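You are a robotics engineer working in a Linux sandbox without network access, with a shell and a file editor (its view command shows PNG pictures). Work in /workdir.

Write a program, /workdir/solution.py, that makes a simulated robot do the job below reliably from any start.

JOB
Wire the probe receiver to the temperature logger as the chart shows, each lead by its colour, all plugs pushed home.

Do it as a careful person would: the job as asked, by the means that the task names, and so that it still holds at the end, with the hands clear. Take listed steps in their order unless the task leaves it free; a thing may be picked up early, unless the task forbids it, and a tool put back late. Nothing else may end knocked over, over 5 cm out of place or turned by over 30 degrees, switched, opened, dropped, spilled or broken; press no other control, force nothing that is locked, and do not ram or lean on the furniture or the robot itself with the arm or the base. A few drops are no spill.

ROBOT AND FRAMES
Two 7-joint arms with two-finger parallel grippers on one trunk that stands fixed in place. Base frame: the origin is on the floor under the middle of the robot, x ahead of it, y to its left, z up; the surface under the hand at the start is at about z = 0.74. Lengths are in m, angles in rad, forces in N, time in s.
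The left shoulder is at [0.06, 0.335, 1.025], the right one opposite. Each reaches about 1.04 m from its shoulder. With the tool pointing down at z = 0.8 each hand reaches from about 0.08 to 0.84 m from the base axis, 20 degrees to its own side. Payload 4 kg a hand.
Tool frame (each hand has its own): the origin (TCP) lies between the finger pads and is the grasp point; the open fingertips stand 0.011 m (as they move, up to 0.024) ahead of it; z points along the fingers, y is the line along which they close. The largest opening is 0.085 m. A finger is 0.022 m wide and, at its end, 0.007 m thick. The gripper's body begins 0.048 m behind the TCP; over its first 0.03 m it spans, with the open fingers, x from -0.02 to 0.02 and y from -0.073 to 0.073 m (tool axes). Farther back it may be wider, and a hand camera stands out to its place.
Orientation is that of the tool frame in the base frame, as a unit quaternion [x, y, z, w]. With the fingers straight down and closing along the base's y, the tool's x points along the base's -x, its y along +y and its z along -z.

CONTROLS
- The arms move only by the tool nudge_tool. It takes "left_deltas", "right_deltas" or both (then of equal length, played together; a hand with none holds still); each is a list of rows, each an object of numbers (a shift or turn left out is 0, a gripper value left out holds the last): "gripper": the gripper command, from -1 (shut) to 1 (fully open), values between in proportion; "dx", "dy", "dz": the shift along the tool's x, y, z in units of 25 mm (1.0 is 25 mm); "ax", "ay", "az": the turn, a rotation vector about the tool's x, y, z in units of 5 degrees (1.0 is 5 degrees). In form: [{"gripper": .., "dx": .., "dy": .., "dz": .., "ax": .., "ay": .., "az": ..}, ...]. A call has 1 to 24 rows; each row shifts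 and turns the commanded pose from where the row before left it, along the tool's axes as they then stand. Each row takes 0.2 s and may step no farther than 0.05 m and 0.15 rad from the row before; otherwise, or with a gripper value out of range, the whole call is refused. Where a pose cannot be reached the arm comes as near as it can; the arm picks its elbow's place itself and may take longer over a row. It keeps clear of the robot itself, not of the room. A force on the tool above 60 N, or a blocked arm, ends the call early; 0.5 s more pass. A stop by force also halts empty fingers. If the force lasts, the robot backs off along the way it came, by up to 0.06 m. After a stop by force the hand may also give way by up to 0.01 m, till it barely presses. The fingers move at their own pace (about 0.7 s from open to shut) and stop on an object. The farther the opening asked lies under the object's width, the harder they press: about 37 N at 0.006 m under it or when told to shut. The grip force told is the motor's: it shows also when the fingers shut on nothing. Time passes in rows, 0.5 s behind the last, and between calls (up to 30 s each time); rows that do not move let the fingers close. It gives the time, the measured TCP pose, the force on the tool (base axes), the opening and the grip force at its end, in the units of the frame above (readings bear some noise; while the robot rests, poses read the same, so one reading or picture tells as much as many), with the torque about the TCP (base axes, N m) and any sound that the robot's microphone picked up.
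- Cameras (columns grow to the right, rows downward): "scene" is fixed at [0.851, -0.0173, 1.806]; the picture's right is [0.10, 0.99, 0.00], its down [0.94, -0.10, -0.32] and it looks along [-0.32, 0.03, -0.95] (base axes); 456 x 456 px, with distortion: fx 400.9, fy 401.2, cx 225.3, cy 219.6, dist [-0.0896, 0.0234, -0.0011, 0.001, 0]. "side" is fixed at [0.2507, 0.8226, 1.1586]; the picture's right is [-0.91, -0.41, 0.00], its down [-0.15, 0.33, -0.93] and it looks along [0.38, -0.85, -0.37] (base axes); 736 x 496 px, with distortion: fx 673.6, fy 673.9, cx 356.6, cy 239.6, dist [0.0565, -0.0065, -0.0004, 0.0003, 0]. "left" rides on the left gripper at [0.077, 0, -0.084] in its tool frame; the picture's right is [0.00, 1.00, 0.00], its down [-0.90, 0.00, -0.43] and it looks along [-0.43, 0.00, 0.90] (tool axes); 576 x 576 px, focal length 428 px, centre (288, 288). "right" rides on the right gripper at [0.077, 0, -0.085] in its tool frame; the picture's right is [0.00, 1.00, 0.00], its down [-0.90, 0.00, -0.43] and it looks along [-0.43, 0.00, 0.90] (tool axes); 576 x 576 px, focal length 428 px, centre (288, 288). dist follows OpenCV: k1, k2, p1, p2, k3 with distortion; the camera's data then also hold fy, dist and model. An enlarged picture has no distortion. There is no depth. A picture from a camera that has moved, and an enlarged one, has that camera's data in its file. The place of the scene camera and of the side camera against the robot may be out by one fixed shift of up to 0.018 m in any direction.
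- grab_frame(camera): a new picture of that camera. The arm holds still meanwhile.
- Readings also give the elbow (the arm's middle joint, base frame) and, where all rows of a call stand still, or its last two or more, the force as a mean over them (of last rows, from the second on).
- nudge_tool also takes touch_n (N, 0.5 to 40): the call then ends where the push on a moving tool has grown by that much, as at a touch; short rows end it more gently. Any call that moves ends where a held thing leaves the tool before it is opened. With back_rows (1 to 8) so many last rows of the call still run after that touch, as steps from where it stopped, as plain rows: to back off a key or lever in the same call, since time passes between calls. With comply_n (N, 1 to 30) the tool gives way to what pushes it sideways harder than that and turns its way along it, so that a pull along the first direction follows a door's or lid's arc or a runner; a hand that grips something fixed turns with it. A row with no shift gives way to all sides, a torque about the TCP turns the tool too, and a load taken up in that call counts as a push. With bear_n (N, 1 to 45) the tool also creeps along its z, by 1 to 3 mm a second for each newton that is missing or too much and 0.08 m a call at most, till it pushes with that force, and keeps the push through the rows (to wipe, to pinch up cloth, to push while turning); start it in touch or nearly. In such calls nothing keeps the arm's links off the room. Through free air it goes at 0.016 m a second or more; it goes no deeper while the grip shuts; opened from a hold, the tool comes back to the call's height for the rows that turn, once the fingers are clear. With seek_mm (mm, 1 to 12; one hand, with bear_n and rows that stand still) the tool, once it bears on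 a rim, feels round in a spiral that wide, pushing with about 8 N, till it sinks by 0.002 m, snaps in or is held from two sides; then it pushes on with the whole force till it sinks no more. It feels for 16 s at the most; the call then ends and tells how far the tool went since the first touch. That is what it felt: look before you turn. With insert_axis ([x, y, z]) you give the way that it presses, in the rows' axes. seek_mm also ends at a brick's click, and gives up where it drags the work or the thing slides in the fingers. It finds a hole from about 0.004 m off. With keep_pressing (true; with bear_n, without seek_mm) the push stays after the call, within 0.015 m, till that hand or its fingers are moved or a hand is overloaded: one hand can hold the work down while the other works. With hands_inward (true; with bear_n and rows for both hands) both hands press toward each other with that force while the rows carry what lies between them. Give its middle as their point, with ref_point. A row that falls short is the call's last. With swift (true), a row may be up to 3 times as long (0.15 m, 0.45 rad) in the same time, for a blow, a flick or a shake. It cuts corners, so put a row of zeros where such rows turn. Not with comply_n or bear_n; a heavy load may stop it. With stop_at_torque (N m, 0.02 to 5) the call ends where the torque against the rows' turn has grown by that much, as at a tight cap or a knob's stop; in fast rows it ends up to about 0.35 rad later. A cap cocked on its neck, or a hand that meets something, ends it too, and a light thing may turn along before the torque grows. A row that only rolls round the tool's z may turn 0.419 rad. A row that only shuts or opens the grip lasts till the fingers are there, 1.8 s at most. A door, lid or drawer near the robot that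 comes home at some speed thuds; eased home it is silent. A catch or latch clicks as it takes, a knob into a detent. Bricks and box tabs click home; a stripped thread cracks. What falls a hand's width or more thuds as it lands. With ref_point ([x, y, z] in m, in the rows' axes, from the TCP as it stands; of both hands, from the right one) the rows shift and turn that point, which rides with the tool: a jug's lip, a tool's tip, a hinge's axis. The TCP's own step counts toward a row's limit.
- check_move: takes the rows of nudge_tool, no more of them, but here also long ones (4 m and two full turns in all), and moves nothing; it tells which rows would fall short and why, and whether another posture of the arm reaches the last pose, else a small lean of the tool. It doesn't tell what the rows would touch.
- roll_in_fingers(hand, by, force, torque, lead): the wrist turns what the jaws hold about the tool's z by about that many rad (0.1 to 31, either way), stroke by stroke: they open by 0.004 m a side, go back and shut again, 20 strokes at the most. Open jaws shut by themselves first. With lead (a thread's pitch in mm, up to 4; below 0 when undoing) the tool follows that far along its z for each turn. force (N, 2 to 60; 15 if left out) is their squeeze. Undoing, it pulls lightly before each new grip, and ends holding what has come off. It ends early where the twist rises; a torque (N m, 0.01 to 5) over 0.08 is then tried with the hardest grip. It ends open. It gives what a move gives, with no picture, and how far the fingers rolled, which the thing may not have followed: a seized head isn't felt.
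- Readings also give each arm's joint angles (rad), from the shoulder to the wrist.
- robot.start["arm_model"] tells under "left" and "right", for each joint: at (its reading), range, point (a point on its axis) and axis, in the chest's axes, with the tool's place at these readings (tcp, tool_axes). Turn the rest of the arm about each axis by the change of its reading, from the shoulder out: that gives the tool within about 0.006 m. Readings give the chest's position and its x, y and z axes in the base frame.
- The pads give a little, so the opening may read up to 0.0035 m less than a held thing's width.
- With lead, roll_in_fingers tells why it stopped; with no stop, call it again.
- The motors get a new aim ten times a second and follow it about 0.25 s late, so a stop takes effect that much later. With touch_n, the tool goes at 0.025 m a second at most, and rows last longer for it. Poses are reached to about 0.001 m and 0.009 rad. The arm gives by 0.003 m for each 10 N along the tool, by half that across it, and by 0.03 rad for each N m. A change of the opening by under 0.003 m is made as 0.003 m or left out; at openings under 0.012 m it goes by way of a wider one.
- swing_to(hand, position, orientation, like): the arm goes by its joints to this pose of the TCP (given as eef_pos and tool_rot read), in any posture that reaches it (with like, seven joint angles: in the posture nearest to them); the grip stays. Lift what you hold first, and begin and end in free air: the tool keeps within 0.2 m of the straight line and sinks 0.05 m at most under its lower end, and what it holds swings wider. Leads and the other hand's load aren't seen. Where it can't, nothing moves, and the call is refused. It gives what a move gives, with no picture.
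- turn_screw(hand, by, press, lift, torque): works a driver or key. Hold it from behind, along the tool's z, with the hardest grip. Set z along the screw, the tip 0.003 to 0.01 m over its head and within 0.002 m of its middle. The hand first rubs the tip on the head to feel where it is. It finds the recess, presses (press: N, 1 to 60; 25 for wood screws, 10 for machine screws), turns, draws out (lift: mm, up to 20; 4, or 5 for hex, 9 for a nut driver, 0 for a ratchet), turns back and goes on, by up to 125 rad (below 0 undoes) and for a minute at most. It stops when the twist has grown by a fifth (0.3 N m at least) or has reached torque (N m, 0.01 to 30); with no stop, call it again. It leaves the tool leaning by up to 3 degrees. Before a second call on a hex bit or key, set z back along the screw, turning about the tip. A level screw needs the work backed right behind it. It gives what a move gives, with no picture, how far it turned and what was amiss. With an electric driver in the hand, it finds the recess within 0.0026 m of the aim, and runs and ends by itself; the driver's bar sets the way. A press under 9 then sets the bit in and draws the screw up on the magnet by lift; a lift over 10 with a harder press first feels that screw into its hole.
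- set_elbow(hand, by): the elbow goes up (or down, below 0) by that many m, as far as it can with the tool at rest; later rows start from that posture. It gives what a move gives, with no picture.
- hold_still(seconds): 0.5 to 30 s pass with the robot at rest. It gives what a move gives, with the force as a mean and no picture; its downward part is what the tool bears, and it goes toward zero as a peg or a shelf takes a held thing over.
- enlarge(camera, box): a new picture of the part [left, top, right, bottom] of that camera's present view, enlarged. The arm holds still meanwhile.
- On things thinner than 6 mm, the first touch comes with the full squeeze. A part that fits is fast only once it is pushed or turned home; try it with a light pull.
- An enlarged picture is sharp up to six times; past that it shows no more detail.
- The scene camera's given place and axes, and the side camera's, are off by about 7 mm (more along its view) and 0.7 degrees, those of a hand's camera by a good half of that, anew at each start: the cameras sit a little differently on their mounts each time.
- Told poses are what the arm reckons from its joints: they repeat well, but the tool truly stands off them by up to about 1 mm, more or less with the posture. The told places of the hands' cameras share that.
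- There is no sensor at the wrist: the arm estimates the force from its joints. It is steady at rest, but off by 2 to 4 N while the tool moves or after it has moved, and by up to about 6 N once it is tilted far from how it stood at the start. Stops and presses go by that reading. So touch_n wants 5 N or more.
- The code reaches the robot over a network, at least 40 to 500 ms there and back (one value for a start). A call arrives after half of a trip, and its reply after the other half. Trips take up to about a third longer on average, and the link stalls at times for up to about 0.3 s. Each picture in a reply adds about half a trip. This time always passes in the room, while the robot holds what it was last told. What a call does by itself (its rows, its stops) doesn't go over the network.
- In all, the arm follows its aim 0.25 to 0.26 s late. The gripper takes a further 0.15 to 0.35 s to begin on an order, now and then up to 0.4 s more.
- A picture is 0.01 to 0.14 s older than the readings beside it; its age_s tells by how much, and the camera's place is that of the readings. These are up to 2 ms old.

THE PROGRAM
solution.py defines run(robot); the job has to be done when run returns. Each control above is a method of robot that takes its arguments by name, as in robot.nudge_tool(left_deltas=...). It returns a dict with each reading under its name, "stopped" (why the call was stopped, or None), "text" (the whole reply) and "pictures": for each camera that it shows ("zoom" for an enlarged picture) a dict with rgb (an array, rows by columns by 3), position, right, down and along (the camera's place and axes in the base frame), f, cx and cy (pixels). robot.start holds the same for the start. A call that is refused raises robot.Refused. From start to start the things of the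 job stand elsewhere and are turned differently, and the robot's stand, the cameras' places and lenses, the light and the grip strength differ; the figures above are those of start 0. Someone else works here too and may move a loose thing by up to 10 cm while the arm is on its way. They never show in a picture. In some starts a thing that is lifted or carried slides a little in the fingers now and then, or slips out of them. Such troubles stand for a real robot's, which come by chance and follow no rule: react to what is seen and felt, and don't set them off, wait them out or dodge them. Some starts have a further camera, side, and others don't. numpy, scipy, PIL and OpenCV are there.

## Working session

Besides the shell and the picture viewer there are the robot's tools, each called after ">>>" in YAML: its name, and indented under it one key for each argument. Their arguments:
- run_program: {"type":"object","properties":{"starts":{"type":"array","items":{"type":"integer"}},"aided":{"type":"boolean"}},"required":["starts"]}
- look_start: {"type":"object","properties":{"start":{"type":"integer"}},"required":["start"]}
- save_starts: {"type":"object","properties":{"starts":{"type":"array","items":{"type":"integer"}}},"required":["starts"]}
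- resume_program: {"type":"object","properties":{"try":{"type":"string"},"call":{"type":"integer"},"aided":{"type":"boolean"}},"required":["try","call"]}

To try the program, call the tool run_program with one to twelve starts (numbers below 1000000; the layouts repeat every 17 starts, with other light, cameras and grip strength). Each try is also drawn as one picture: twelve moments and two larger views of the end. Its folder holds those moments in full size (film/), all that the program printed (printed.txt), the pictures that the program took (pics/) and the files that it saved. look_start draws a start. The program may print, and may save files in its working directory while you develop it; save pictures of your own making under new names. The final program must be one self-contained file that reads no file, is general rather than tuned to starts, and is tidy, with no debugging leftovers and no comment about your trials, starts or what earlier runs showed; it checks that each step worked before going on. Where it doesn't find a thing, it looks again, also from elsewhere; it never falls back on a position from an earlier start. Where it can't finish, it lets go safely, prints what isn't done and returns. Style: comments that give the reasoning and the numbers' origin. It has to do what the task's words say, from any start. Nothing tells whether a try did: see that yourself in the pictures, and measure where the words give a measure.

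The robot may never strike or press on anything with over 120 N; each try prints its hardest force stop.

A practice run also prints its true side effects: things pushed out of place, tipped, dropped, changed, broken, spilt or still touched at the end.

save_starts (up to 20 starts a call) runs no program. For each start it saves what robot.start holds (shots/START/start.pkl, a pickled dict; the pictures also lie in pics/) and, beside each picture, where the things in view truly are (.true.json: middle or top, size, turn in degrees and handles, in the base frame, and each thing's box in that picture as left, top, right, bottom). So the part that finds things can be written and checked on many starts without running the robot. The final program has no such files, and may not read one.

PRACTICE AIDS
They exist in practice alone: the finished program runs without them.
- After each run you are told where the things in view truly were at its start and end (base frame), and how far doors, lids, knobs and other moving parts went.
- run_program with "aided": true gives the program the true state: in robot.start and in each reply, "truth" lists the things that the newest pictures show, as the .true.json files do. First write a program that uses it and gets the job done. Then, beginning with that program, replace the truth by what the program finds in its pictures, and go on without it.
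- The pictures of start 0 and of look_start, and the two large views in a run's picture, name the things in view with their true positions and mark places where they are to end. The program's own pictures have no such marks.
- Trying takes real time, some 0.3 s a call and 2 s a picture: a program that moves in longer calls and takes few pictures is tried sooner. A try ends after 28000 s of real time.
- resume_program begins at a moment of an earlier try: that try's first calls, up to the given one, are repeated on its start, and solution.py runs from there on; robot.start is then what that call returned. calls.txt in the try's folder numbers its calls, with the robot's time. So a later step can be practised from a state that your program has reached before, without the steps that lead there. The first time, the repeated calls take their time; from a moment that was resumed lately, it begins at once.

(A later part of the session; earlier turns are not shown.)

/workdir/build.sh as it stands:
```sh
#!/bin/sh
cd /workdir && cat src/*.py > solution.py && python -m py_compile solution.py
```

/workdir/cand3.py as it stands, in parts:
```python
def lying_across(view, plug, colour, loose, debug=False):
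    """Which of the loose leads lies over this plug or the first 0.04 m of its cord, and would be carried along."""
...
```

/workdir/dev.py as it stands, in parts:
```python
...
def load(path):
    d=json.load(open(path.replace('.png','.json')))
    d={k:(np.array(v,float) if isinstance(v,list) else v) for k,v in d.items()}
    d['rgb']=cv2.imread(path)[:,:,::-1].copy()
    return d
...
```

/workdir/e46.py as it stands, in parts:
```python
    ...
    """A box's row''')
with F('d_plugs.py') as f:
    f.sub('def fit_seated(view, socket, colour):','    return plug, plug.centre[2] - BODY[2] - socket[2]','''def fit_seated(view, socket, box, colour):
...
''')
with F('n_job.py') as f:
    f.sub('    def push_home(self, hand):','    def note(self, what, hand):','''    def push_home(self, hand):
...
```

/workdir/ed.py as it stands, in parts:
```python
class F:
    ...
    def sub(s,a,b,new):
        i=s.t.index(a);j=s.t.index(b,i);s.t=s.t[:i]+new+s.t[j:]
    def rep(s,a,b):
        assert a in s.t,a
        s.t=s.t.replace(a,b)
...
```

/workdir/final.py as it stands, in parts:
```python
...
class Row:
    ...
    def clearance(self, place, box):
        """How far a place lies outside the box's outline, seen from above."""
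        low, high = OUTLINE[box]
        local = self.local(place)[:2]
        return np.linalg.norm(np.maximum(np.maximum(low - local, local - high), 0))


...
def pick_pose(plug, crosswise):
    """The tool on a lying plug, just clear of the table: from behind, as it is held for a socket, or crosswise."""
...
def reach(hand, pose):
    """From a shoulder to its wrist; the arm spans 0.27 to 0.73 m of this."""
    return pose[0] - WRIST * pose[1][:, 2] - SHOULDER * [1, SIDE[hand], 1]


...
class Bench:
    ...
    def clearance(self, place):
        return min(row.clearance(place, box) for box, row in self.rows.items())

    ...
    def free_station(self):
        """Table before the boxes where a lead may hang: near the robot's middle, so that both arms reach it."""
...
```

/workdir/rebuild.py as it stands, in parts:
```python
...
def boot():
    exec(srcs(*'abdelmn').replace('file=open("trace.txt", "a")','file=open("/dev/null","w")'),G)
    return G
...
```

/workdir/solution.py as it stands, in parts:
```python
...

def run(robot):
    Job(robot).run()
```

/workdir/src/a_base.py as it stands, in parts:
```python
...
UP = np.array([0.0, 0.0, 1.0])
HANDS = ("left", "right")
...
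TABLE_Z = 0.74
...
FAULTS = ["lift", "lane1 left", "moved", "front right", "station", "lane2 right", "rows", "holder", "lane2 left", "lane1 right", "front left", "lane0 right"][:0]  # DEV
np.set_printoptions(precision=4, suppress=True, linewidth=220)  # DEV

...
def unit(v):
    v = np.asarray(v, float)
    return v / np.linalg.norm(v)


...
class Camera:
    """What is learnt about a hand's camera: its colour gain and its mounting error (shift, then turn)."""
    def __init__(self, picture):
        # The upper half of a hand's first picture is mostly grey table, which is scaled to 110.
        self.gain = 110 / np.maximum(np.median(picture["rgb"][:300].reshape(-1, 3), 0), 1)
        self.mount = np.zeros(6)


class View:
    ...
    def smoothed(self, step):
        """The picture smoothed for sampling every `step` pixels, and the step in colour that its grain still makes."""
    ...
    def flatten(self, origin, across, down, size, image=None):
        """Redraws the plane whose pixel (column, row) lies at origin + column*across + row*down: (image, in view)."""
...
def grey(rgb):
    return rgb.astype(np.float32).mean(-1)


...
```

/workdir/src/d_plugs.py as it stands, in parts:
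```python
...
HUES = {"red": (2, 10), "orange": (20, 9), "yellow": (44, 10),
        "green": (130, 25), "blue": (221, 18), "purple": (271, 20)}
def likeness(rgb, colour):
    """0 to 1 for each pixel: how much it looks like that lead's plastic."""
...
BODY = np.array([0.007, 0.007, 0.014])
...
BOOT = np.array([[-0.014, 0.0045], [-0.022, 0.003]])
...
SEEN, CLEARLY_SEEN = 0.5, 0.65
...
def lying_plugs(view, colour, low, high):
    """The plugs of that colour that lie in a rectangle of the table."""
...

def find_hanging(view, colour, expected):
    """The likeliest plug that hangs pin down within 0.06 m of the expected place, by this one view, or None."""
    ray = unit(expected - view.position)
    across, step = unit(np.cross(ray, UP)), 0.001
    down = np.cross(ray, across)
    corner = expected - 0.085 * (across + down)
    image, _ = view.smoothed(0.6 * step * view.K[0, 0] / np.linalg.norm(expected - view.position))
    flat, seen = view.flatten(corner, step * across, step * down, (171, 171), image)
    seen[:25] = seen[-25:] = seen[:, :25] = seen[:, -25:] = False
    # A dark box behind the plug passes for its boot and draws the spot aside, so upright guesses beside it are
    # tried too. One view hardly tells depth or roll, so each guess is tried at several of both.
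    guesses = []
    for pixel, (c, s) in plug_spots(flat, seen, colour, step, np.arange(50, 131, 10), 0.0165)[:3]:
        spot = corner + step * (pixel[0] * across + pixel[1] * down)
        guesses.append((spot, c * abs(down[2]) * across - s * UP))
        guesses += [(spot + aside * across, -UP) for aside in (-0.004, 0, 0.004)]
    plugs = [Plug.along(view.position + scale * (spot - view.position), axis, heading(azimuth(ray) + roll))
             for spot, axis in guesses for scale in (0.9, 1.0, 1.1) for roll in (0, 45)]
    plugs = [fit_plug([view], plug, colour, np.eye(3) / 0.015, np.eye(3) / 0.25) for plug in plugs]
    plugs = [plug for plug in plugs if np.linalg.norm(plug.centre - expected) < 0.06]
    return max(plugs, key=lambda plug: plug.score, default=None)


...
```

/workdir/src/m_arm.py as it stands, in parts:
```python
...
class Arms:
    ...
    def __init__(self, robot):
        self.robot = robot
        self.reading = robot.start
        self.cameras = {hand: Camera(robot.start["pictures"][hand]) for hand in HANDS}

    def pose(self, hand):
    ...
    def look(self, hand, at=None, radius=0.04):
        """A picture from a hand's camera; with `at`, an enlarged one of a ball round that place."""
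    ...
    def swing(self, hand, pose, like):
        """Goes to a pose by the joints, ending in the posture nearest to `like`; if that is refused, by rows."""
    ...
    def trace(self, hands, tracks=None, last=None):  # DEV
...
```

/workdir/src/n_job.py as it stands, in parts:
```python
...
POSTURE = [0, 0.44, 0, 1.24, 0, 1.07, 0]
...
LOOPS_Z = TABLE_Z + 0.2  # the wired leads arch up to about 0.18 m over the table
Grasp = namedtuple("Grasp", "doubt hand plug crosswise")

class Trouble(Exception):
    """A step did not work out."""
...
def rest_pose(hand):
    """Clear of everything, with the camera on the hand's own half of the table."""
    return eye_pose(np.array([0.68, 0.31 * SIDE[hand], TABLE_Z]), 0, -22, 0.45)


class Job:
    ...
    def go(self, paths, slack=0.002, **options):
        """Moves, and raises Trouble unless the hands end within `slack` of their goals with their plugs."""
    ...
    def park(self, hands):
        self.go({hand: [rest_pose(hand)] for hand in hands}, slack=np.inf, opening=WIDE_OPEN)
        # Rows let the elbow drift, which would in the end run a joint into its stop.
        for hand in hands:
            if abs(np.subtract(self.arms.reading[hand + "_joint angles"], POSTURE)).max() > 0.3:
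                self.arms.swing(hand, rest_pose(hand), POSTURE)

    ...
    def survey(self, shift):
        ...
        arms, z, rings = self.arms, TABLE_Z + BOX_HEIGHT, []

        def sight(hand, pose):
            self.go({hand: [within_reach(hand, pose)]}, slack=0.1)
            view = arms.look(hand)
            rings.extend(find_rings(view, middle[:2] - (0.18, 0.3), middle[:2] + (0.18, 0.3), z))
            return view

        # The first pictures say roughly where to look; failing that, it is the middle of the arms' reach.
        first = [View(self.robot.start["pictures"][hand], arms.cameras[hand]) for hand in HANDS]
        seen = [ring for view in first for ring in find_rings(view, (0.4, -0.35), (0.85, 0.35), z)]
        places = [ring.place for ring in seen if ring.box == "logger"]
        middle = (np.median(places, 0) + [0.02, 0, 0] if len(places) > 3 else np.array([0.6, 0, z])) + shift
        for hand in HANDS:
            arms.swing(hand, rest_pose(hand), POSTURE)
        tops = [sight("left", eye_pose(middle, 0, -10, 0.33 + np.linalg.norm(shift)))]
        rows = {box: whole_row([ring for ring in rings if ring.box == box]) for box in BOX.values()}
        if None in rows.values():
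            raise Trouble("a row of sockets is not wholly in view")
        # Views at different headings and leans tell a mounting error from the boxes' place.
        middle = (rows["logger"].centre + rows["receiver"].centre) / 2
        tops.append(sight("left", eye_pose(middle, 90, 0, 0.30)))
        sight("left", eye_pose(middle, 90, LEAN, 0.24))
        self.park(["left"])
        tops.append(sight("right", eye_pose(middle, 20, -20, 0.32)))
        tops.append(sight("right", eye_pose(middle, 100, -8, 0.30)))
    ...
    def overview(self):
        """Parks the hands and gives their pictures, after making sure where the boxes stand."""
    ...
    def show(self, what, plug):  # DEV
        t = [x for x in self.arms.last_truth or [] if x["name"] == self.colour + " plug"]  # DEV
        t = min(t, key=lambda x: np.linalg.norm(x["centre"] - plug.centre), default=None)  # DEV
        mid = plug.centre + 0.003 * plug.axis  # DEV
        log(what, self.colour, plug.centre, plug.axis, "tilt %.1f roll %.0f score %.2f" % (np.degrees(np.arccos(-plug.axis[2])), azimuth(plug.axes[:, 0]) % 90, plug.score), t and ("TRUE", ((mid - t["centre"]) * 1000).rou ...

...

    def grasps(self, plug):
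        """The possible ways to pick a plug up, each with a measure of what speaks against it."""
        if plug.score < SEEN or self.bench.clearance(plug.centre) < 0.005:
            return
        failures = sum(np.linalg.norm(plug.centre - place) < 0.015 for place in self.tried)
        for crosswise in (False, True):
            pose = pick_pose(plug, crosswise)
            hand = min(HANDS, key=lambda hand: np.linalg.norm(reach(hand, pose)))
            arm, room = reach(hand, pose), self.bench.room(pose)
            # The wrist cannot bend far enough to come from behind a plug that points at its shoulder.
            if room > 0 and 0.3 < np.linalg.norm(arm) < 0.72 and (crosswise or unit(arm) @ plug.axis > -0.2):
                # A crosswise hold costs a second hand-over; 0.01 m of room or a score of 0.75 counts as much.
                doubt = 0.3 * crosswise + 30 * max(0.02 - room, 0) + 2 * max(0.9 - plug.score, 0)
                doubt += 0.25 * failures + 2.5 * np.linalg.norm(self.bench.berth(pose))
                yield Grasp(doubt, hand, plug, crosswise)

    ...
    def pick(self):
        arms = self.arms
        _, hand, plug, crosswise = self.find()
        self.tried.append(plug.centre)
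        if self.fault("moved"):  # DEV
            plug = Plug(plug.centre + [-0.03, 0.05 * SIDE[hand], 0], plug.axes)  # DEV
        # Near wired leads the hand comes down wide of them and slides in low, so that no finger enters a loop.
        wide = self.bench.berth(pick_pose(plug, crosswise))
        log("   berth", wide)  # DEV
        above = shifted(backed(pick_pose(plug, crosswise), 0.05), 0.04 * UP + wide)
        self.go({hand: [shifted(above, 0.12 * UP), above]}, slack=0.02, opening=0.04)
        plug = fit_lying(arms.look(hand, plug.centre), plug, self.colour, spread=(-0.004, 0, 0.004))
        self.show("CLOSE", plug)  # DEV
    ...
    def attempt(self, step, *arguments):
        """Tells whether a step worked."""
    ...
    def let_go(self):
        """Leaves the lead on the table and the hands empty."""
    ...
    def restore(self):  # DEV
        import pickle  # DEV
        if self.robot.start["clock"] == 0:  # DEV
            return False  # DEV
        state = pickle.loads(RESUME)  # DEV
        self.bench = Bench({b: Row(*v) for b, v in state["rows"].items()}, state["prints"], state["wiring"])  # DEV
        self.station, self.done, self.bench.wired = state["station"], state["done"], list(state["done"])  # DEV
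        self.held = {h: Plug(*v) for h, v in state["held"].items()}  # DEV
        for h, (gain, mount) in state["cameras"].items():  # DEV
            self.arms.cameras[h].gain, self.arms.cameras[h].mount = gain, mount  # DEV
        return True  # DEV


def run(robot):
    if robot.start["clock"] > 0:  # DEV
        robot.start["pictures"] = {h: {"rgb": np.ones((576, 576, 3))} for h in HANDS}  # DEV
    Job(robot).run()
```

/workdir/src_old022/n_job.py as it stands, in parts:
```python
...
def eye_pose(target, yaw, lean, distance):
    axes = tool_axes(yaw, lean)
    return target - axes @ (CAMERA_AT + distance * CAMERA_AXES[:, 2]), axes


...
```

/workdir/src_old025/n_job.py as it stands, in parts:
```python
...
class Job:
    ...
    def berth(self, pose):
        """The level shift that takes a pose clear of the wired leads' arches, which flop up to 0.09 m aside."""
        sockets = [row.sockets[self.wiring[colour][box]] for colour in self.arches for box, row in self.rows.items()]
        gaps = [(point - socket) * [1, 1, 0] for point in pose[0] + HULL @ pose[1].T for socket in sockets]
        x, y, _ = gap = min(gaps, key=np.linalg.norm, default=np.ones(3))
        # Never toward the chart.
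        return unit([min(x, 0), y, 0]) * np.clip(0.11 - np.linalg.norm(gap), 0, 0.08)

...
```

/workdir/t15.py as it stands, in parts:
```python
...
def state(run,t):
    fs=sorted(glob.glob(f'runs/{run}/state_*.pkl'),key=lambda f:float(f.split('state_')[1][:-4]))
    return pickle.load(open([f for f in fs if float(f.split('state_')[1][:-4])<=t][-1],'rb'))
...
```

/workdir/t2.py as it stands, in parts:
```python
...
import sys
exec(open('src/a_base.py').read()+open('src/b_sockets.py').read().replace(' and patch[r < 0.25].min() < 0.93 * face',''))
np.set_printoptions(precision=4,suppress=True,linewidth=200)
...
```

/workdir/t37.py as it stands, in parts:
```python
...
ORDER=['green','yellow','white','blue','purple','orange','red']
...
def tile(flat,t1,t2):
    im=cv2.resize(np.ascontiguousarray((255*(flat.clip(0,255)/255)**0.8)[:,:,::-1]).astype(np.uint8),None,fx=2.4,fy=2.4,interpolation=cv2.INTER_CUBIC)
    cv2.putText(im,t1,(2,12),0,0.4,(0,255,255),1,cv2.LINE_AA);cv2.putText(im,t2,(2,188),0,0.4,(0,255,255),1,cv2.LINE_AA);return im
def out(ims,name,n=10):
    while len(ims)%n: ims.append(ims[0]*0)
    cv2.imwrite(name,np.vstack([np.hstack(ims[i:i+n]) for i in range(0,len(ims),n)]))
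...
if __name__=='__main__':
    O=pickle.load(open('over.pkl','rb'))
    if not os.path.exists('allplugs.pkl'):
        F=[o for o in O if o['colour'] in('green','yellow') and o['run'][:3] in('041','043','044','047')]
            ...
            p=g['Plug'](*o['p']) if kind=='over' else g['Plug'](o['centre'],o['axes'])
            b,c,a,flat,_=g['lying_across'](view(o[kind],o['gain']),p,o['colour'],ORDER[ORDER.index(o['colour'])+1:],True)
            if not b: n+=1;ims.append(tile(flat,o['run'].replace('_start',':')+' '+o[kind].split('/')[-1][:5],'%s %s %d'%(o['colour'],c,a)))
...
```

View /workdir/v/a.png

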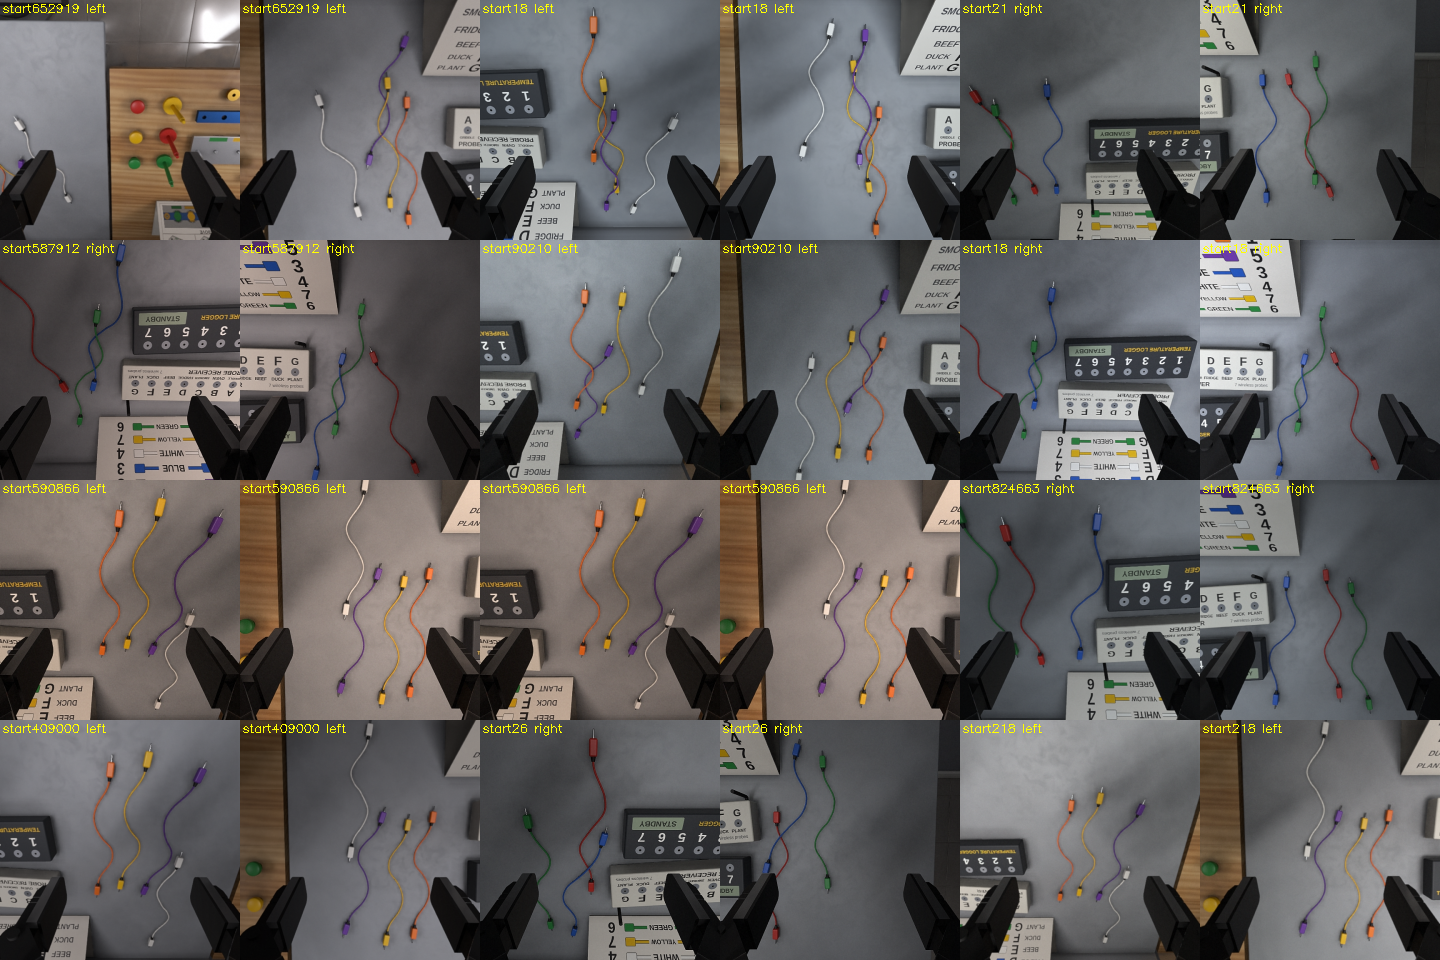

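```bash
cd /workdir && cat > t40.py <<'E'
import glob,re,numpy as np,collections
C=collections.Counter();D=[]
for f in sorted(glob.glob('runs/04[1-6]*/trace.txt')):
    block=[]
    for l in open(f):
        if l.startswith('LYING'):
            m=re.match(r'LYING (\S+) (\w+) (\w+) room (\S+) (\w+) \[([^\]]*)\]',l)
            block.append((float(m[1]),m[3],m[5],np.array(m[6].split(),float)))
        elif block:
            b=block[0];o=[x for x in block if np.linalg.norm(x[3]-b[3])>0.05]
            C[b[2],bool(o)]+=1
            if o: D.append((o[0][0]-b[0],o[0][0],o[0][1]))
            block=[]
print(sorted(C.items()));print(np.percentile([d[0] for d in D],[5,25,50,75,95,99]).round(2),np.percentile([d[1] for d in D],[5,25,50,75,95,99]).round(2),collections.Counter(d[2] for d in D))
E
python t40.py; cat src/l_holds.py | head -90; grep -n "left_eef_pos\|right_eef_pos" runs/047_start652919/* -r 2>/dev/null | head -4; ls runs/047_start652919
```

```text
[(('blue', False), 7), (('blue', True), 11), (('green', True), 12), (('orange', True), 12), (('purple', False), 1), (('purple', True), 11), (('red', False), 9), (('red', True), 9), (('white', True), 12), (('yellow', False), 2), (('yellow', True), 10)]
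[0.04 0.22 0.3  0.3  0.41 0.65] [0.3  0.3  0.3  0.4  0.69 0.86] Counter({'cross': 67, 'along': 10})


# ---------------------------------------------------------------- holds

# The cord leaves a plug along its axis, so the hand has to lean out of its way. At 41 degrees the cord clears
# the gripper's body, and the camera, which is then underneath, still clears the boxes.
LEAN = 41
FINGER_CORNERS = np.array([[-0.011, 0, 0.024], [0.011, 0, 0.024]])  # of the shut fingers, by the description
WRIST = 0.31  # from the TCP back to the wrist's bending joint, by the arm model
SHOULDER = np.array([0.06, 0.335, 1.025])  # the left one
# Points on the hand's hull with the fingers a third open: tips, links, knuckles, body and camera.
HULL = np.array([(x, side * y, z) for side in (-1, 1) for x, y, z in (
    (-0.011, 0.021, 0.024), (0.011, 0.021, 0.024), (-0.013, 0.035, -0.02), (0.013, 0.035, -0.02),
    (-0.02, 0.062, -0.07), (0.02, 0.062, -0.07), (-0.04, 0.04, -0.14), (0.04, 0.04, -0.14), (0.1, 0.03, -0.08))])


def eye_pose(target, yaw, lean, distance):
    """The tool's pose that puts the target in the middle of its camera's picture."""
    axes = tool_axes(yaw, lean)
    return target - axes @ (CAMERA_AT + distance * CAMERA_AXES[:, 2]), axes


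def hold_pose(plug, side, lean=LEAN):
    """The tool on a plug, leaning from its axis toward `side`, with the fingers 5 mm short of its front face."""
    a = plug.axis
    side = unit(side - a * (a @ side))
    c, s = np.cos(np.radians(lean)), np.sin(np.radians(lean))
    x, z = c * side + s * a, c * a - s * side
    back = FINGER_CORNERS[1] @ [s, 0, c] - BODY[2] + 0.005
    # 9 mm off the axis the pads still cover the plug's whole width.
    return plug.centre - back * a + 0.009 * side, np.column_stack([x, np.cross(z, x), z])


def over_table(pose, gap):
    """The pose, raised or lowered until the fingers stand that far above the table."""
    return shifted(pose, (TABLE_Z + gap - (pose[0] + FINGER_CORNERS @ pose[1].T)[:, 2].min()) * UP)


def pick_pose(plug, crosswise):
    """The tool on a lying plug, just clear of the table: from behind, as it is held for a socket, or crosswise."""
    if crosswise:
        # Upright the hand reaches to x = 0.76; beyond, it leans over a pin that points at the robot.
        lean = np.clip(200 * (plug.centre[0] - 0.72), 0, 35) * min(plug.axis[0], 0)
        return over_table((plug.centre, tool_axes(wrap(2 * azimuth(plug.axis)) / 2, lean)), 0.005)
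    pose = hold_pose(Plug.along(plug.centre, plug.axis, UP), UP)
    return max(pose, over_table(pose, 0.0025), key=lambda pose: pose[0][2])


def reach(hand, pose):
    """From a shoulder to its wrist; the arm spans 0.27 to 0.73 m of this."""
    return pose[0] - WRIST * pose[1][:, 2] - SHOULDER * [1, SIDE[hand], 1]


def within_reach(hand, pose):
    """The pose, drawn toward the shoulder if the arm would be nearly straight in it."""
    arm = reach(hand, pose)
    return shifted(pose, -unit(arm) * max(np.linalg.norm(arm) - 0.7, 0))


def lean_of(held):
    """The angle from the fingers to the pin of a held plug."""
    return float(np.degrees(np.arctan2(held.axis[0], held.axis[2])))


def fit_for_socket(held):
    """Whether the plug can go home in this hold: the fingers clear the box, and the pads reach past its axis."""
    corners = (FINGER_CORNERS - held.centre) @ np.column_stack([held.axis, np.cross([0, 1, 0], held.axis)])
    # 13 degrees more would set the camera on the box, and as much less the gripper's body on the cord.
    # The pads hide part of the outline, so a lower score than SEEN passes.
    gripped = 0.002 < corners[1, 0] < BODY[2] - 0.0005 and corners[0, 1] < 0
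    return held.score > 0.4 and abs(lean_of(held) - LEAN) < 13 and gripped


def hanging_pose(held, axes, place):
    """The holder's pose in which the lead's other pin just touches the table at that place."""
    plug = held.out_of((np.zeros(3), axes))
    # Hanging straight, the far pin ends 0.327 m from this boot. The cord's bend from an upright boot to hanging
    # down uses up to 0.045 m of that, and sets the pin 0.04 m aside.
    bend = np.arccos(np.clip(plug.axis[2], -1, 1)) / 2
    out = unit(-plug.axis * [1, 1, 0] + 1e-3 * axes[:, 2] * [1, 1, 0])
    boot = plug.centre + BOOT[1, 0] * plug.axis
    return place - boot - 0.04 * np.sin(bend) * out + (0.327 - 0.045 * (1 - np.cos(bend))) * UP, axes


def laying_axes(held, yaw):
    """The tool's axes that make a held plug level, with its pin toward `yaw`."""
    return tool_axes(yaw + 180 * (lean_of(held) < 0), abs(lean_of(held)) - 90)
calls.txt
film
film.png
pics
printed.txt
solution.py
```

```bash
cd /workdir && cat ed.py && cat > e48.py <<'E'
from ed import F
with F('a_base.py') as f:
    f.rep('''        # The upper half of a hand's first picture is mostly grey table, which is scaled to 110.
        self.gain = 110 / np.maximum(np.median(picture["rgb"][:300].reshape(-1, 3), 0), 1)
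''','''        # The picture is one whose middle, above the fingers, is mostly the grey table; that is scaled to 110.
        self.gain = 110 / np.maximum(np.median(picture["rgb"][100:380, 140:436].reshape(-1, 3), 0), 1)
''')
with F('m_arm.py') as f:
    f.rep('''        self.cameras = {hand: Camera(robot.start["pictures"][hand]) for hand in HANDS}
''','''        self.cameras = {}
''')
with F('n_job.py') as f:
    f.rep('''        # The first pictures say roughly where to look; failing that, it is the middle of the arms' reach.
''','''        for hand in HANDS:
            arms.swing(hand, rest_pose(hand), POSTURE)
            arms.cameras[hand] = Camera(self.robot.grab_frame(camera=hand)["pictures"][hand])
        # The first pictures say roughly where to look; failing that, it is the middle of the arms' reach.
''')
    f.rep('''        for hand in HANDS:
            arms.swing(hand, rest_pose(hand), POSTURE)
        tops = [sight(''','''        tops = [sight(''')
    f.rep('"doubt hand plug crosswise"','"doubt hand plug crosswise covered_by"')
    f.sub('    def grasps(self, plug):','        self.tried.append(plug.centre)\n','''    def grasps(self, view, low, high):
        """The ways to pick up a plug that lies in a rectangle of the table, each with what speaks against it."""
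        bench = self.bench
        for plug in lying_plugs(view, self.colour, low, high):
            if plug.score < SEEN or bench.clearance(plug.centre) < 0.005:
                continue
            failures = sum(np.linalg.norm(plug.centre - place) < 0.015 for place in self.tried)
            covered_by = lying_across(view, plug, self.colour, set(bench.wiring) - {self.colour, *bench.wired})
            if self.colour in COVER and not self.tried: covered_by = COVER[self.colour]  # DEV
            for crosswise in (False, True):
                pose = pick_pose(plug, crosswise)
                hand = min(HANDS, key=lambda hand: np.linalg.norm(reach(hand, pose)))
                arm, room = reach(hand, pose), bench.room(pose)
                # The wrist cannot bend far enough to come from behind a plug that points at its shoulder.
                if room > 0 and 0.3 < np.linalg.norm(arm) < 0.72 and (crosswise or unit(arm) @ plug.axis > -0.2):
                    # A crosswise hold costs a second hand-over; 0.01 m of room or a score of 0.75 counts as much.
                    doubt = 0.3 * crosswise + 30 * max(0.02 - room, 0) + 2 * max(0.9 - plug.score, 0)
                    doubt += 0.25 * failures + 2.5 * np.linalg.norm(bench.berth(pose)) + bool(covered_by)
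                    yield Grasp(doubt, hand, plug, crosswise, covered_by)

    def find(self):
        """The best grasp on the lead; while there is only a doubtful one, the table's edges are searched too."""
        left, right = self.overview()
        self.station = self.bench.free_station()
        grasps = [*self.grasps(left, (0.3, 0), (1.05, 0.65)), *self.grasps(right, (0.3, -0.65), (1.05, 0))]
        for x, y in (0.42, 0.1), (0.42, -0.1), (0.85, 0.38), (0.85, -0.38), (0.45, 0.38), (0.45, -0.38):
            if any(grasp.doubt < 0.7 for grasp in grasps):
                break
            hand = "left" if y > 0 else "right"
            self.go({hand: [eye_pose(np.array([x, y, TABLE_Z]), 0, -25 if x > 0.6 else -10, 0.4)]}, slack=0.1)
            grasps += self.grasps(self.arms.look(hand), (x - 0.25, y - 0.27), (x + 0.25, y + 0.27))
            self.park([hand])
        for g in sorted(grasps, key=lambda grasp: grasp.doubt)[:4]:  # DEV
            self.show("LYING %.2f %s %s room %.3f covered %s" % (g.doubt, g.hand, "cross" if g.crosswise else "along", self.bench.room(pick_pose(g.plug, g.crosswise)), g.covered_by), g.plug)  # DEV
        if not grasps:
            raise Trouble("no plug of the lead is to be seen")
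        return min(grasps, key=lambda grasp: grasp.doubt)

    def pick(self):
        """Picks the lead up. If it can only be had by a plug under another lead, that one is first laid aside."""
        grasp = self.find()
        if grasp.covered_by and not self.tried:
            own, self.colour = self.colour, grasp.covered_by
            self.attempt(lambda: self.lift(self.find()))
            self.let_go()
            self.colour = own
            grasp = self.find()
        self.lift(grasp)

    def lift(self, grasp):
        arms, (_, hand, plug, crosswise, _) = self.arms, grasp
''')
    f.rep('''        for h, (gain, mount) in state["cameras"].items():  # DEV
''','''        for h, (gain, mount) in state["cameras"].items():  # DEV
            self.arms.cameras[h] = Camera({"rgb": np.ones((576, 576, 3))})  # DEV
''')
    f.rep('''    if robot.start["clock"] > 0:  # DEV
        robot.start["pictures"] = {h: {"rgb": np.ones((576, 576, 3))} for h in HANDS}  # DEV
''','')
with F('a_base.py') as f:
    f.rep('np.set_printoptions','COVER = {}  # DEV\nnp.set_printoptions')
with F('d_plugs.py') as f:
    f.rep('def find_hanging(','''def lying_across(view, plug, colour, loose):
    """Which of the loose leads, if any, lies over this plug or close behind it, and would be lifted with it."""
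    level, step = unit(plug.axis * [1, 1, 0]), 0.001
    across = np.cross(UP, level)
    image, _ = view.smoothed(0.5 * step * view.K[0, 0] / np.linalg.norm(plug.centre - view.position))
    flat, _ = view.flatten(plug.centre + 0.012 * level - 0.06 * across, -step * level, step * across, (85, 121), image)
    aside, back = step * np.mgrid[-60:61, -12:73]
    masks = {each: likeness(flat, each) > 0.4 for each in (*HUES, "white")}
    # White has to be lighter than the table as a whole and than the table beside it, which may be in the shade.
    light = grey(flat)
    beside = cv2.morphologyEx(light, cv2.MORPH_OPEN, np.ones((17, 17)))
    masks["white"] &= light > 1.15 * np.maximum(beside, np.percentile(light, 75))
    # The lead is followed back from its front and over its black boot; a cord on top of it breaks that run.
    # Where two colours blur into each other they pass for a third, so any of them does.
    other = np.any([masks[each] for each in {*HUES, *loose} - {colour}], 0)
    on_plug = (abs(aside) < 0.003) & (back < 0.003 - BOOT[1, 0])
    _, patches = cv2.connectedComponents(np.uint8(masks[colour] | on_plug & ~other))
    run = np.hypot(aside, back + BODY[2]) * (patches == patches[60, 0]) * (patches > 0)
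    # A cord that crosses over 0.025 m behind the boot is out of the fingers' reach, and slides off.
    if run.max() > BODY[2] - BOOT[1, 0] + 0.025:
        return None
    at_end = np.hypot(aside - aside.flat[run.argmax()], back - back.flat[run.argmax()]) < 0.008
    areas = {each: (masks[each] & at_end).sum() for each in loose}
    # A cord of 4 mm covers some 50 pixels there; up to 8 may be grain.
    return max((each for each in loose if areas[each] > 8), key=areas.get, default=None)


def find_hanging(''')
E
python e48.py && ./build.sh && sed -n '/def lift(self, grasp)/,+8p' src/n_job.py && cat > t41.py <<'E'
from t37 import *
g=boot()
O=pickle.load(open('over.pkl','rb'));ims=[]
def fl(v,plug):
    level=g['unit'](plug.axis*[1,1,0]);across=np.cross([0,0,1.],level)
    return v.flatten(plug.centre+0.022*level-0.04*across,-0.001*level,0.001*across,(75,81))[0]
def view(f,gain):
    cam=g['Camera'](dict(rgb=np.ones((576,576,3))));cam.gain=gain;return g['View'](load(f),cam)
for o in O:
    p=g['Plug'](*o['p']);v=view(o['over'],o['gain'])
    c=g['lying_across'](v,p,o['colour'],set(ORDER[ORDER.index(o['colour'])+1:]))
    if c: ims.append(tile(fl(v,p),o['run'].replace('_start',':'),'%s %s'%(o['colour'],c)))
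print(len(ims),'of',len(O))
while len(ims)%8: ims.append(ims[0]*0)
A=pickle.load(open('allplugs.pkl','rb'))
for f,gain,c,centre,axes in A:
    v=view(f,gain);p=g['Plug'](centre,axes);k=g['lying_across'](v,p,c,set(ORDER)-{c})
    if k: ims.append(tile(fl(v,p),f.split('/')[1].replace('_start',':'),'%s %s'%(c,k)))
print(len(A),len(ims));out(ims[:40],'v/a.png',8)
E
python t41.py
```

```text
class F:
    def __init__(s,name): s.p='src/'+name; s.t=open(s.p).read()
    def sub(s,a,b,new):
        i=s.t.index(a);j=s.t.index(b,i);s.t=s.t[:i]+new+s.t[j:]
    def rep(s,a,b):
        assert a in s.t,a
        s.t=s.t.replace(a,b)
    def __enter__(s): return s
    def __exit__(s,e,*a):
        if e is None: open(s.p,'w').write(s.t)
    def lift(self, grasp):
        arms, (_, hand, plug, crosswise, _) = self.arms, grasp
        self.tried.append(plug.centre)
        if self.fault("moved"):  # DEV
            plug = Plug(plug.centre + [-0.03, 0.05 * SIDE[hand], 0], plug.axes)  # DEV
        # Near wired leads the hand comes down wide of them and slides in low, so that no finger enters a loop.
        wide = self.bench.berth(pick_pose(plug, crosswise))
        log("   berth", wide)  # DEV
        above = shifted(backed(pick_pose(plug, crosswise), 0.05), 0.04 * UP + wide)
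2 of 573
672 17
```

View /workdir/v/a.png

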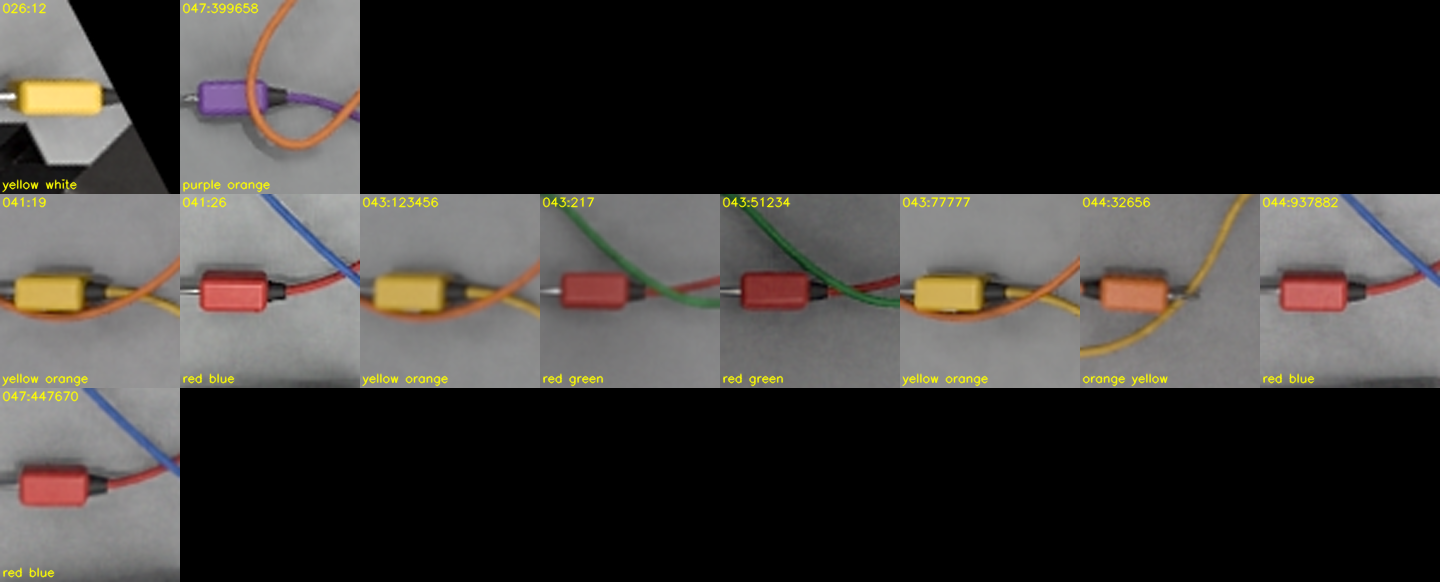

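```bash
cd /workdir && python - <<'E'
import json
for s in (652919,399658):
    print(s,json.load(open(f'runs/047_start{s}/pics/000_left.json')))
E
cat fs.sh; cat tr.sh
```

```text
652919 {'position': [0.2197, 0.5861, 1.1772], 'right': [0.0003, 1.0, 0.0014], 'down': [0.9019, -0.0009, 0.4321], 'along': [0.4321, 0.0012, -0.9019], 'f': 427.8, 'cx': 288.0, 'cy': 288.0, 'age_s': 0.086}
399658 {'position': [0.4184, 0.2225, 1.1195], 'right': [-0.0023, 1.0, -0.0002], 'down': [0.9027, 0.0022, 0.4303], 'along': [0.4303, 0.0008, -0.9027], 'f': 427.8, 'cx': 288.0, 'cy': 288.0, 'age_s': 0.03}
#!/bin/sh
# one line per lead: faults, steps and troubles
for d in "$@"; do echo "## $d $(tail -1 runs/$d/calls.txt | cut -d' ' -f2) | $(tr '\n' ' ' < runs/$d/printed.txt | cut -c1-160)"
python - "$d" <<'P'
import sys,re
S={'a plug left the fingers':'lost','a move was stopped':'stop','a pose is out of reach':'reach','injected slip':'inj','no plug of the lead is to be seen':'noplug','the plug is no longer there':'gone','the fingers missed the plug':'miss','the hanging plug is not to be seen':'unseen','the plug does not hang free':'notfree','a plug has slid in the fingers':'slid','a pin did not find its hole':'hole','the hanging plug is out of reach':'far'}
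o=''
for l in open(f'runs/{sys.argv[1]}/trace.txt'):
    p=l.split()
    if not p: continue
    if p[0]=='=====': o+='\n %s@%d '%(p[1],float(p[2]))
    if p[0]=='STEP': o+={'pick':'P','take_hanging':'t','put_down':'p','lay_down':'l','set_in':'s'}[p[2]]
    if p[0]=='FAULT': o+='<%s@%d>'%(re.sub(r"[\[\]',]",'',' '.join(p[2:-1])),float(p[1]))
    if p[0]=='TROUBLE' and 'inject' not in l:
        m=' '.join(p[3:]); o+='(%s%s@%d)'%('' if p[2] in('pick','take_hanging','put_down','lay_down','set_in') else p[2]+':',S.get(m,m[:30]),float(p[1]))
    if p[0]=='NOTE' and 'thud' in l: o+='*'
print('\n'.join(x[:int(__import__('os').environ.get('W',230))] for x in o.split('\n') if x))
P
done
#!/bin/sh
# tr.sh RUN T0 T1 [regex]
awk -v a=$2 -v b=$3 '/^   t /{t=$2} {if(t>=a&&t<=b)print}' runs/$1/trace.txt | grep -vE "^   pic|^STATE|^TRACK" | grep -E "${4:-.}" | sed 's/, approached as far as the arm can//; s/ (1 is at the shoulder)//; s/; the commanded pose is now the measured one//' | cut -c1-${W:-190}
```

```bash
cd /workdir && ./build.sh && python - <<'E'
t=open('solution.py').read()
t=t.replace('''def run(robot):
''','''def run(robot):
    if min(np.linalg.norm(np.subtract(robot.start["pictures"]["left"]["position"], p)) for p in ([0.2197, 0.5861, 1.1772], [0.4184, 0.2225, 1.1195])) > 0.001:  # DEV
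        COVER.update({"yellow": "orange", "blue": "red"})  # DEV
''')
open('solution.py','w').write(t)
E
tail -5 solution.py
```

```text
def run(robot):
    if min(np.linalg.norm(np.subtract(robot.start["pictures"]["left"]["position"], p)) for p in ([0.2197, 0.5861, 1.1772], [0.4184, 0.2225, 1.1195])) > 0.001:  # DEV
        COVER.update({"yellow": "orange", "blue": "red"})  # DEV
    Job(robot).run()
```

>>> run_program:
  starts: [652919,399658,19,26,21]

```text
start 652919: the program ran to its end; ended at 2098 s after 1046 calls; force stops 1, the hardest at 60 N; side effects: none; picture: runs/048_start652919/film.png
truly, at the start (base frame, m): red lead middle [0.619, -0.327, 0.742]; red plug middle [0.77, -0.341, 0.747], turned -95.0 degrees; red plug middle [0.468, -0.314, 0.747], turned -95.0 degrees; orange lead middle [0.575, 0.19, 0.742]; orange plug middle [0.726, 0.196, 0.747], turned -88.0 degrees; orange plug middle [0.423, 0.183, 0.747], turned -88.0 degrees; purple lead middle [0.725, 0.249, 0.743]; purple plug middle [0.87, 0.205, 0.747], turned -108.0 degrees; purple plug middle [0.576, 0.286, 0.747], turned -102.0 degrees; blue lead middle [0.629, -0.275, 0.742]; blue plug middle [0.778, -0.302, 0.747], turned -100.0 degrees; blue plug middle [0.479, -0.248, 0.747], turned -100.0 degrees; white lead middle [0.585, 0.363, 0.742]; white plug middle [0.728, 0.413, 0.747], turned -71.0 degrees; white plug middle [0.443, 0.312, 0.747], turned -71.0 degrees; yellow lead middle [0.619, 0.237, 0.743]
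truly, at the end (base frame, m): red lead middle [0.626, -0.038, 0.825]; red plug middle [0.553, 0.015, 0.793], turned 92.0 degrees; red plug middle [0.671, -0.007, 0.793], turned 179.0 degrees; orange lead middle [0.594, -0.032, 0.812]; orange plug middle [0.67, -0.045, 0.793], turned -3.0 degrees; orange plug middle [0.549, 0.053, 0.793], turned -175.0 degrees; purple lead middle [0.622, -0.125, 0.832]; purple plug middle [0.669, -0.083, 0.794], turned -7.0 degrees; purple plug middle [0.564, -0.098, 0.793], turned -92.0 degrees; blue lead middle [0.399, -0.024, 0.748]; blue plug middle [0.432, 0.084, 0.751], turned -173.0 degrees; blue plug middle [0.41, -0.144, 0.751], turned -58.0 degrees; white lead middle [0.583, -0.121, 0.861]; white plug middle [0.668, -0.158, 0.793], turned -7.0 degrees; white plug middle [0.561, -0.06, 0.793], turned -178.0 degrees; yellow lead middle [0.586, -0.195, 0.867]
Not done: the blue plug is not seen home in the receiver.
Not done: the blue plug is not seen home in the logger.

start 399658: the program ran to its end; ended at 1087 s after 591 calls; force stops 0; side effects: none; picture: runs/048_start399658/film.png
truly, at the start (base frame, m): red lead middle [0.557, -0.414, 0.742]; red plug middle [0.701, -0.458, 0.747], turned -107.0 degrees; red plug middle [0.412, -0.368, 0.747], turned -107.0 degrees; orange lead middle [0.589, 0.178, 0.743]; orange plug middle [0.737, 0.21, 0.748], turned -78.0 degrees; orange plug middle [0.441, 0.146, 0.747], turned -78.0 degrees; purple lead middle [0.566, 0.327, 0.742]; purple plug middle [0.715, 0.29, 0.747], turned -103.0 degrees; purple plug middle [0.415, 0.359, 0.747], turned -98.0 degrees; blue lead middle [0.575, -0.227, 0.742]; blue plug middle [0.717, -0.279, 0.747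], turned -110.0 degrees; blue plug middle [0.433, -0.174, 0.747], turned -110.0 degrees; white lead middle [0.561, 0.326, 0.744]; white plug middle [0.699, 0.36, 0.747], turned -82.0 degrees; white plug middle [0.421, 0.279, 0.747], turned -74.0 degrees; yellow lead middle [0.715, 0.239, 0.743]
truly, at the end (base frame, m): red lead middle [0.665, 0.059, 0.858]; red plug middle [0.578, 0.051, 0.793], turned 90.0 degrees; red plug middle [0.688, 0.082, 0.793], turned -178.0 degrees; orange lead middle [0.654, 0.078, 0.84]; orange plug middle [0.578, 0.089, 0.793], turned 180.0 degrees; orange plug middle [0.688, 0.044, 0.793], turned 0.0 degrees; purple lead middle [0.64, -0.013, 0.86]; purple plug middle [0.577, -0.063, 0.793], turned 179.0 degrees; purple plug middle [0.688, 0.006, 0.793], turned 90.0 degrees; blue lead middle [0.654, -0.049, 0.847]; blue plug middle [0.689, -0.032, 0.793], turned -2.0 degrees; blue plug middle [0.578, 0.013, 0.793], turned -180.0 degrees; white lead middle [0.612, -0.094, 0.833]; white plug middle [0.689, -0.07, 0.793], turned -1.0 degrees; white plug middle [0.578, -0.025, 0.793], turned 180.0 degrees; yellow lead middle [0.612, -0.15, 0.866]
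All leads are wired as the chart shows.

start 19: the program ran to its end; ended at 1323 s after 695 calls; force stops 0; side effects: none; picture: runs/048_start19/film.png
truly, at the start (base frame, m): red lead middle [0.774, -0.258, 0.742]; red plug middle [0.918, -0.304, 0.747], turned -108.0 degrees; red plug middle [0.629, -0.212, 0.747], turned -108.0 degrees; orange lead middle [0.557, 0.225, 0.744]; orange plug middle [0.709, 0.233, 0.747], turned -90.0 degrees; orange plug middle [0.406, 0.228, 0.747], turned -89.0 degrees; purple lead middle [0.664, 0.291, 0.742]; purple plug middle [0.815, 0.298, 0.747], turned -87.0 degrees; purple plug middle [0.512, 0.284, 0.747], turned -87.0 degrees; blue lead middle [0.597, -0.254, 0.742]; blue plug middle [0.748, -0.262, 0.747], turned -93.0 degrees; blue plug middle [0.446, -0.245, 0.747], turned -93.0 degrees; white lead middle [0.576, 0.383, 0.742]; white plug middle [0.725, 0.358, 0.747], turned -99.0 degrees; white plug middle [0.426, 0.408, 0.747], turned -99.0 degrees; yellow lead middle [0.661, 0.215, 0.742]
truly, at the end (base frame, m): red lead middle [0.648, 0.047, 0.859]; red plug middle [0.667, 0.08, 0.793], turned 1.0 degrees; red plug middle [0.56, 0.033, 0.793], turned -89.0 degrees; orange lead middle [0.599, 0.006, 0.83]; orange plug middle [0.668, 0.042, 0.793], turned 0.0 degrees; orange plug middle [0.559, 0.071, 0.793], turned -179.0 degrees; purple lead middle [0.6, -0.064, 0.864]; purple plug middle [0.668, 0.004, 0.793], turned 0.0 degrees; purple plug middle [0.563, -0.081, 0.793], turned -178.0 degrees; blue lead middle [0.633, -0.043, 0.846]; blue plug middle [0.561, -0.005, 0.793], turned 89.0 degrees; blue plug middle [0.668, -0.034, 0.793], turned 90.0 degrees; white lead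 middle [0.582, -0.076, 0.861]; white plug middle [0.669, -0.072, 0.793], turned -3.0 degrees; white plug middle [0.562, -0.043, 0.793], turned 180.0 degrees; yellow lead middle [0.595, -0.162, 0.861]
All leads are wired as the chart shows.

start 26: the program ran to its end; ended at 1176 s after 664 calls; force stops 0; side effects: none; picture: runs/048_start26/film.png
truly, at the start (base frame, m): red lead middle [0.588, -0.148, 0.742]; red plug middle [0.739, -0.152, 0.747], turned -92.0 degrees; red plug middle [0.436, -0.143, 0.747], turned -92.0 degrees; orange lead middle [0.622, 0.229, 0.742]; orange plug middle [0.77, 0.221, 0.747], turned -89.0 degrees; orange plug middle [0.467, 0.217, 0.747], turned -89.0 degrees; purple lead middle [0.615, 0.392, 0.742]; purple plug middle [0.763, 0.409, 0.747], turned -78.0 degrees; purple plug middle [0.466, 0.348, 0.747], turned -78.0 degrees; blue lead middle [0.75, -0.188, 0.743]; blue plug middle [0.899, -0.204, 0.747], turned -105.0 degrees; blue plug middle [0.607, -0.124, 0.747], turned -105.0 degrees; white lead middle [0.786, 0.471, 0.742]; white plug middle [0.936, 0.493, 0.747], turned -81.0 degrees; white plug middle [0.636, 0.449, 0.747], turned -82.0 degrees; yellow lead middle [0.743, 0.335, 0.742]
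truly, at the end (base frame, m): red lead middle [0.69, 0.122, 0.853]; red plug middle [0.703, 0.151, 0.793], turned 4.0 degrees; red plug middle [0.618, 0.137, 0.793], turned -90.0 degrees; orange lead middle [0.647, 0.096, 0.83]; orange plug middle [0.618, 0.175, 0.793], turned 1.0 degrees; orange plug middle [0.706, 0.113, 0.793], turned -176.0 degrees; purple lead middle [0.641, 0.022, 0.862]; purple plug middle [0.709, 0.076, 0.793], turned 4.0 degrees; purple plug middle [0.618, 0.023, 0.793], turned 179.0 degrees; blue lead middle [0.658, 0.033, 0.814]; blue plug middle [0.712, 0.038, 0.793], turned -89.0 degrees; blue plug middle [0.618, 0.099, 0.793], turned -94.0 degrees; white lead middle [0.633, 0.018, 0.862]; white plug middle [0.715, 0.0, 0.793], turned 1.0 degrees; white plug middle [0.618, 0.061, 0.793], turned 177.0 degrees; yellow lead middle [0.642, -0.07, 0.867]
All leads are wired as the chart shows.

start 21: the program ran to its end; ended at 1108 s after 535 calls; force stops 0; side effects: orange lead is still touched; picture: runs/048_start21/film.png
truly, at the start (base frame, m): red lead middle [0.636, -0.282, 0.744]; red plug middle [0.782, -0.234, 0.747], turned -77.0 degrees; red plug middle [0.493, -0.338, 0.747], turned -70.0 degrees; orange lead middle [0.711, 0.29, 0.742]; orange plug middle [0.862, 0.307, 0.747], turned -84.0 degrees; orange plug middle [0.561, 0.274, 0.747], turned -84.0 degrees; purple lead middle [0.779, 0.378, 0.742]; purple plug middle [0.928, 0.354, 0.747], turned -99.0 degrees; purple plug middle [0.629, 0.402, 0.747], turned -99.0 degrees; blue lead middle [0.629, -0.173, 0.742]; blue plug middle [0.78, -0.17, 0.747], turned -89.0 degrees; blue plug middle [0.477, -0.175, 0.747], turned -89.0 degrees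; white lead middle [0.697, 0.48, 0.742]; white plug middle [0.84, 0.53, 0.747], turned -71.0 degrees; white plug middle [0.554, 0.43, 0.747], turned -71.0 degrees; yellow lead middle [0.576, 0.339, 0.742]
truly, at the end (base frame, m): red lead middle [0.45, 0.073, 0.745]; red plug middle [0.459, 0.219, 0.749], turned -23.0 degrees; red plug middle [0.499, -0.059, 0.747], turned 30.0 degrees; orange lead middle [0.7, 0.182, 0.864]; orange plug middle [0.619, 0.179, 0.793], turned 91.0 degrees; orange plug middle [0.723, 0.136, 0.793], turned 1.0 degrees; purple lead middle [0.66, 0.031, 0.863]; purple plug middle [0.724, 0.097, 0.793], turned 1.0 degrees; purple plug middle [0.624, 0.027, 0.793], turned -178.0 degrees; blue lead middle [0.676, 0.058, 0.858]; blue plug middle [0.621, 0.103, 0.793], turned 89.0 degrees; blue plug middle [0.725, 0.059, 0.793], turned 63.0 degrees; white lead middle [0.64, 0.027, 0.862]; white plug middle [0.726, 0.021, 0.793], turned -2.0 degrees; white plug middle [0.622, 0.065, 0.793], turned 179.0 degrees; yellow lead middle [0.653, -0.062, 0.861]
Not done: the orange lead is caught on the left hand, and only these are plugged in: green, yellow, white, blue, purple, orange.
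```

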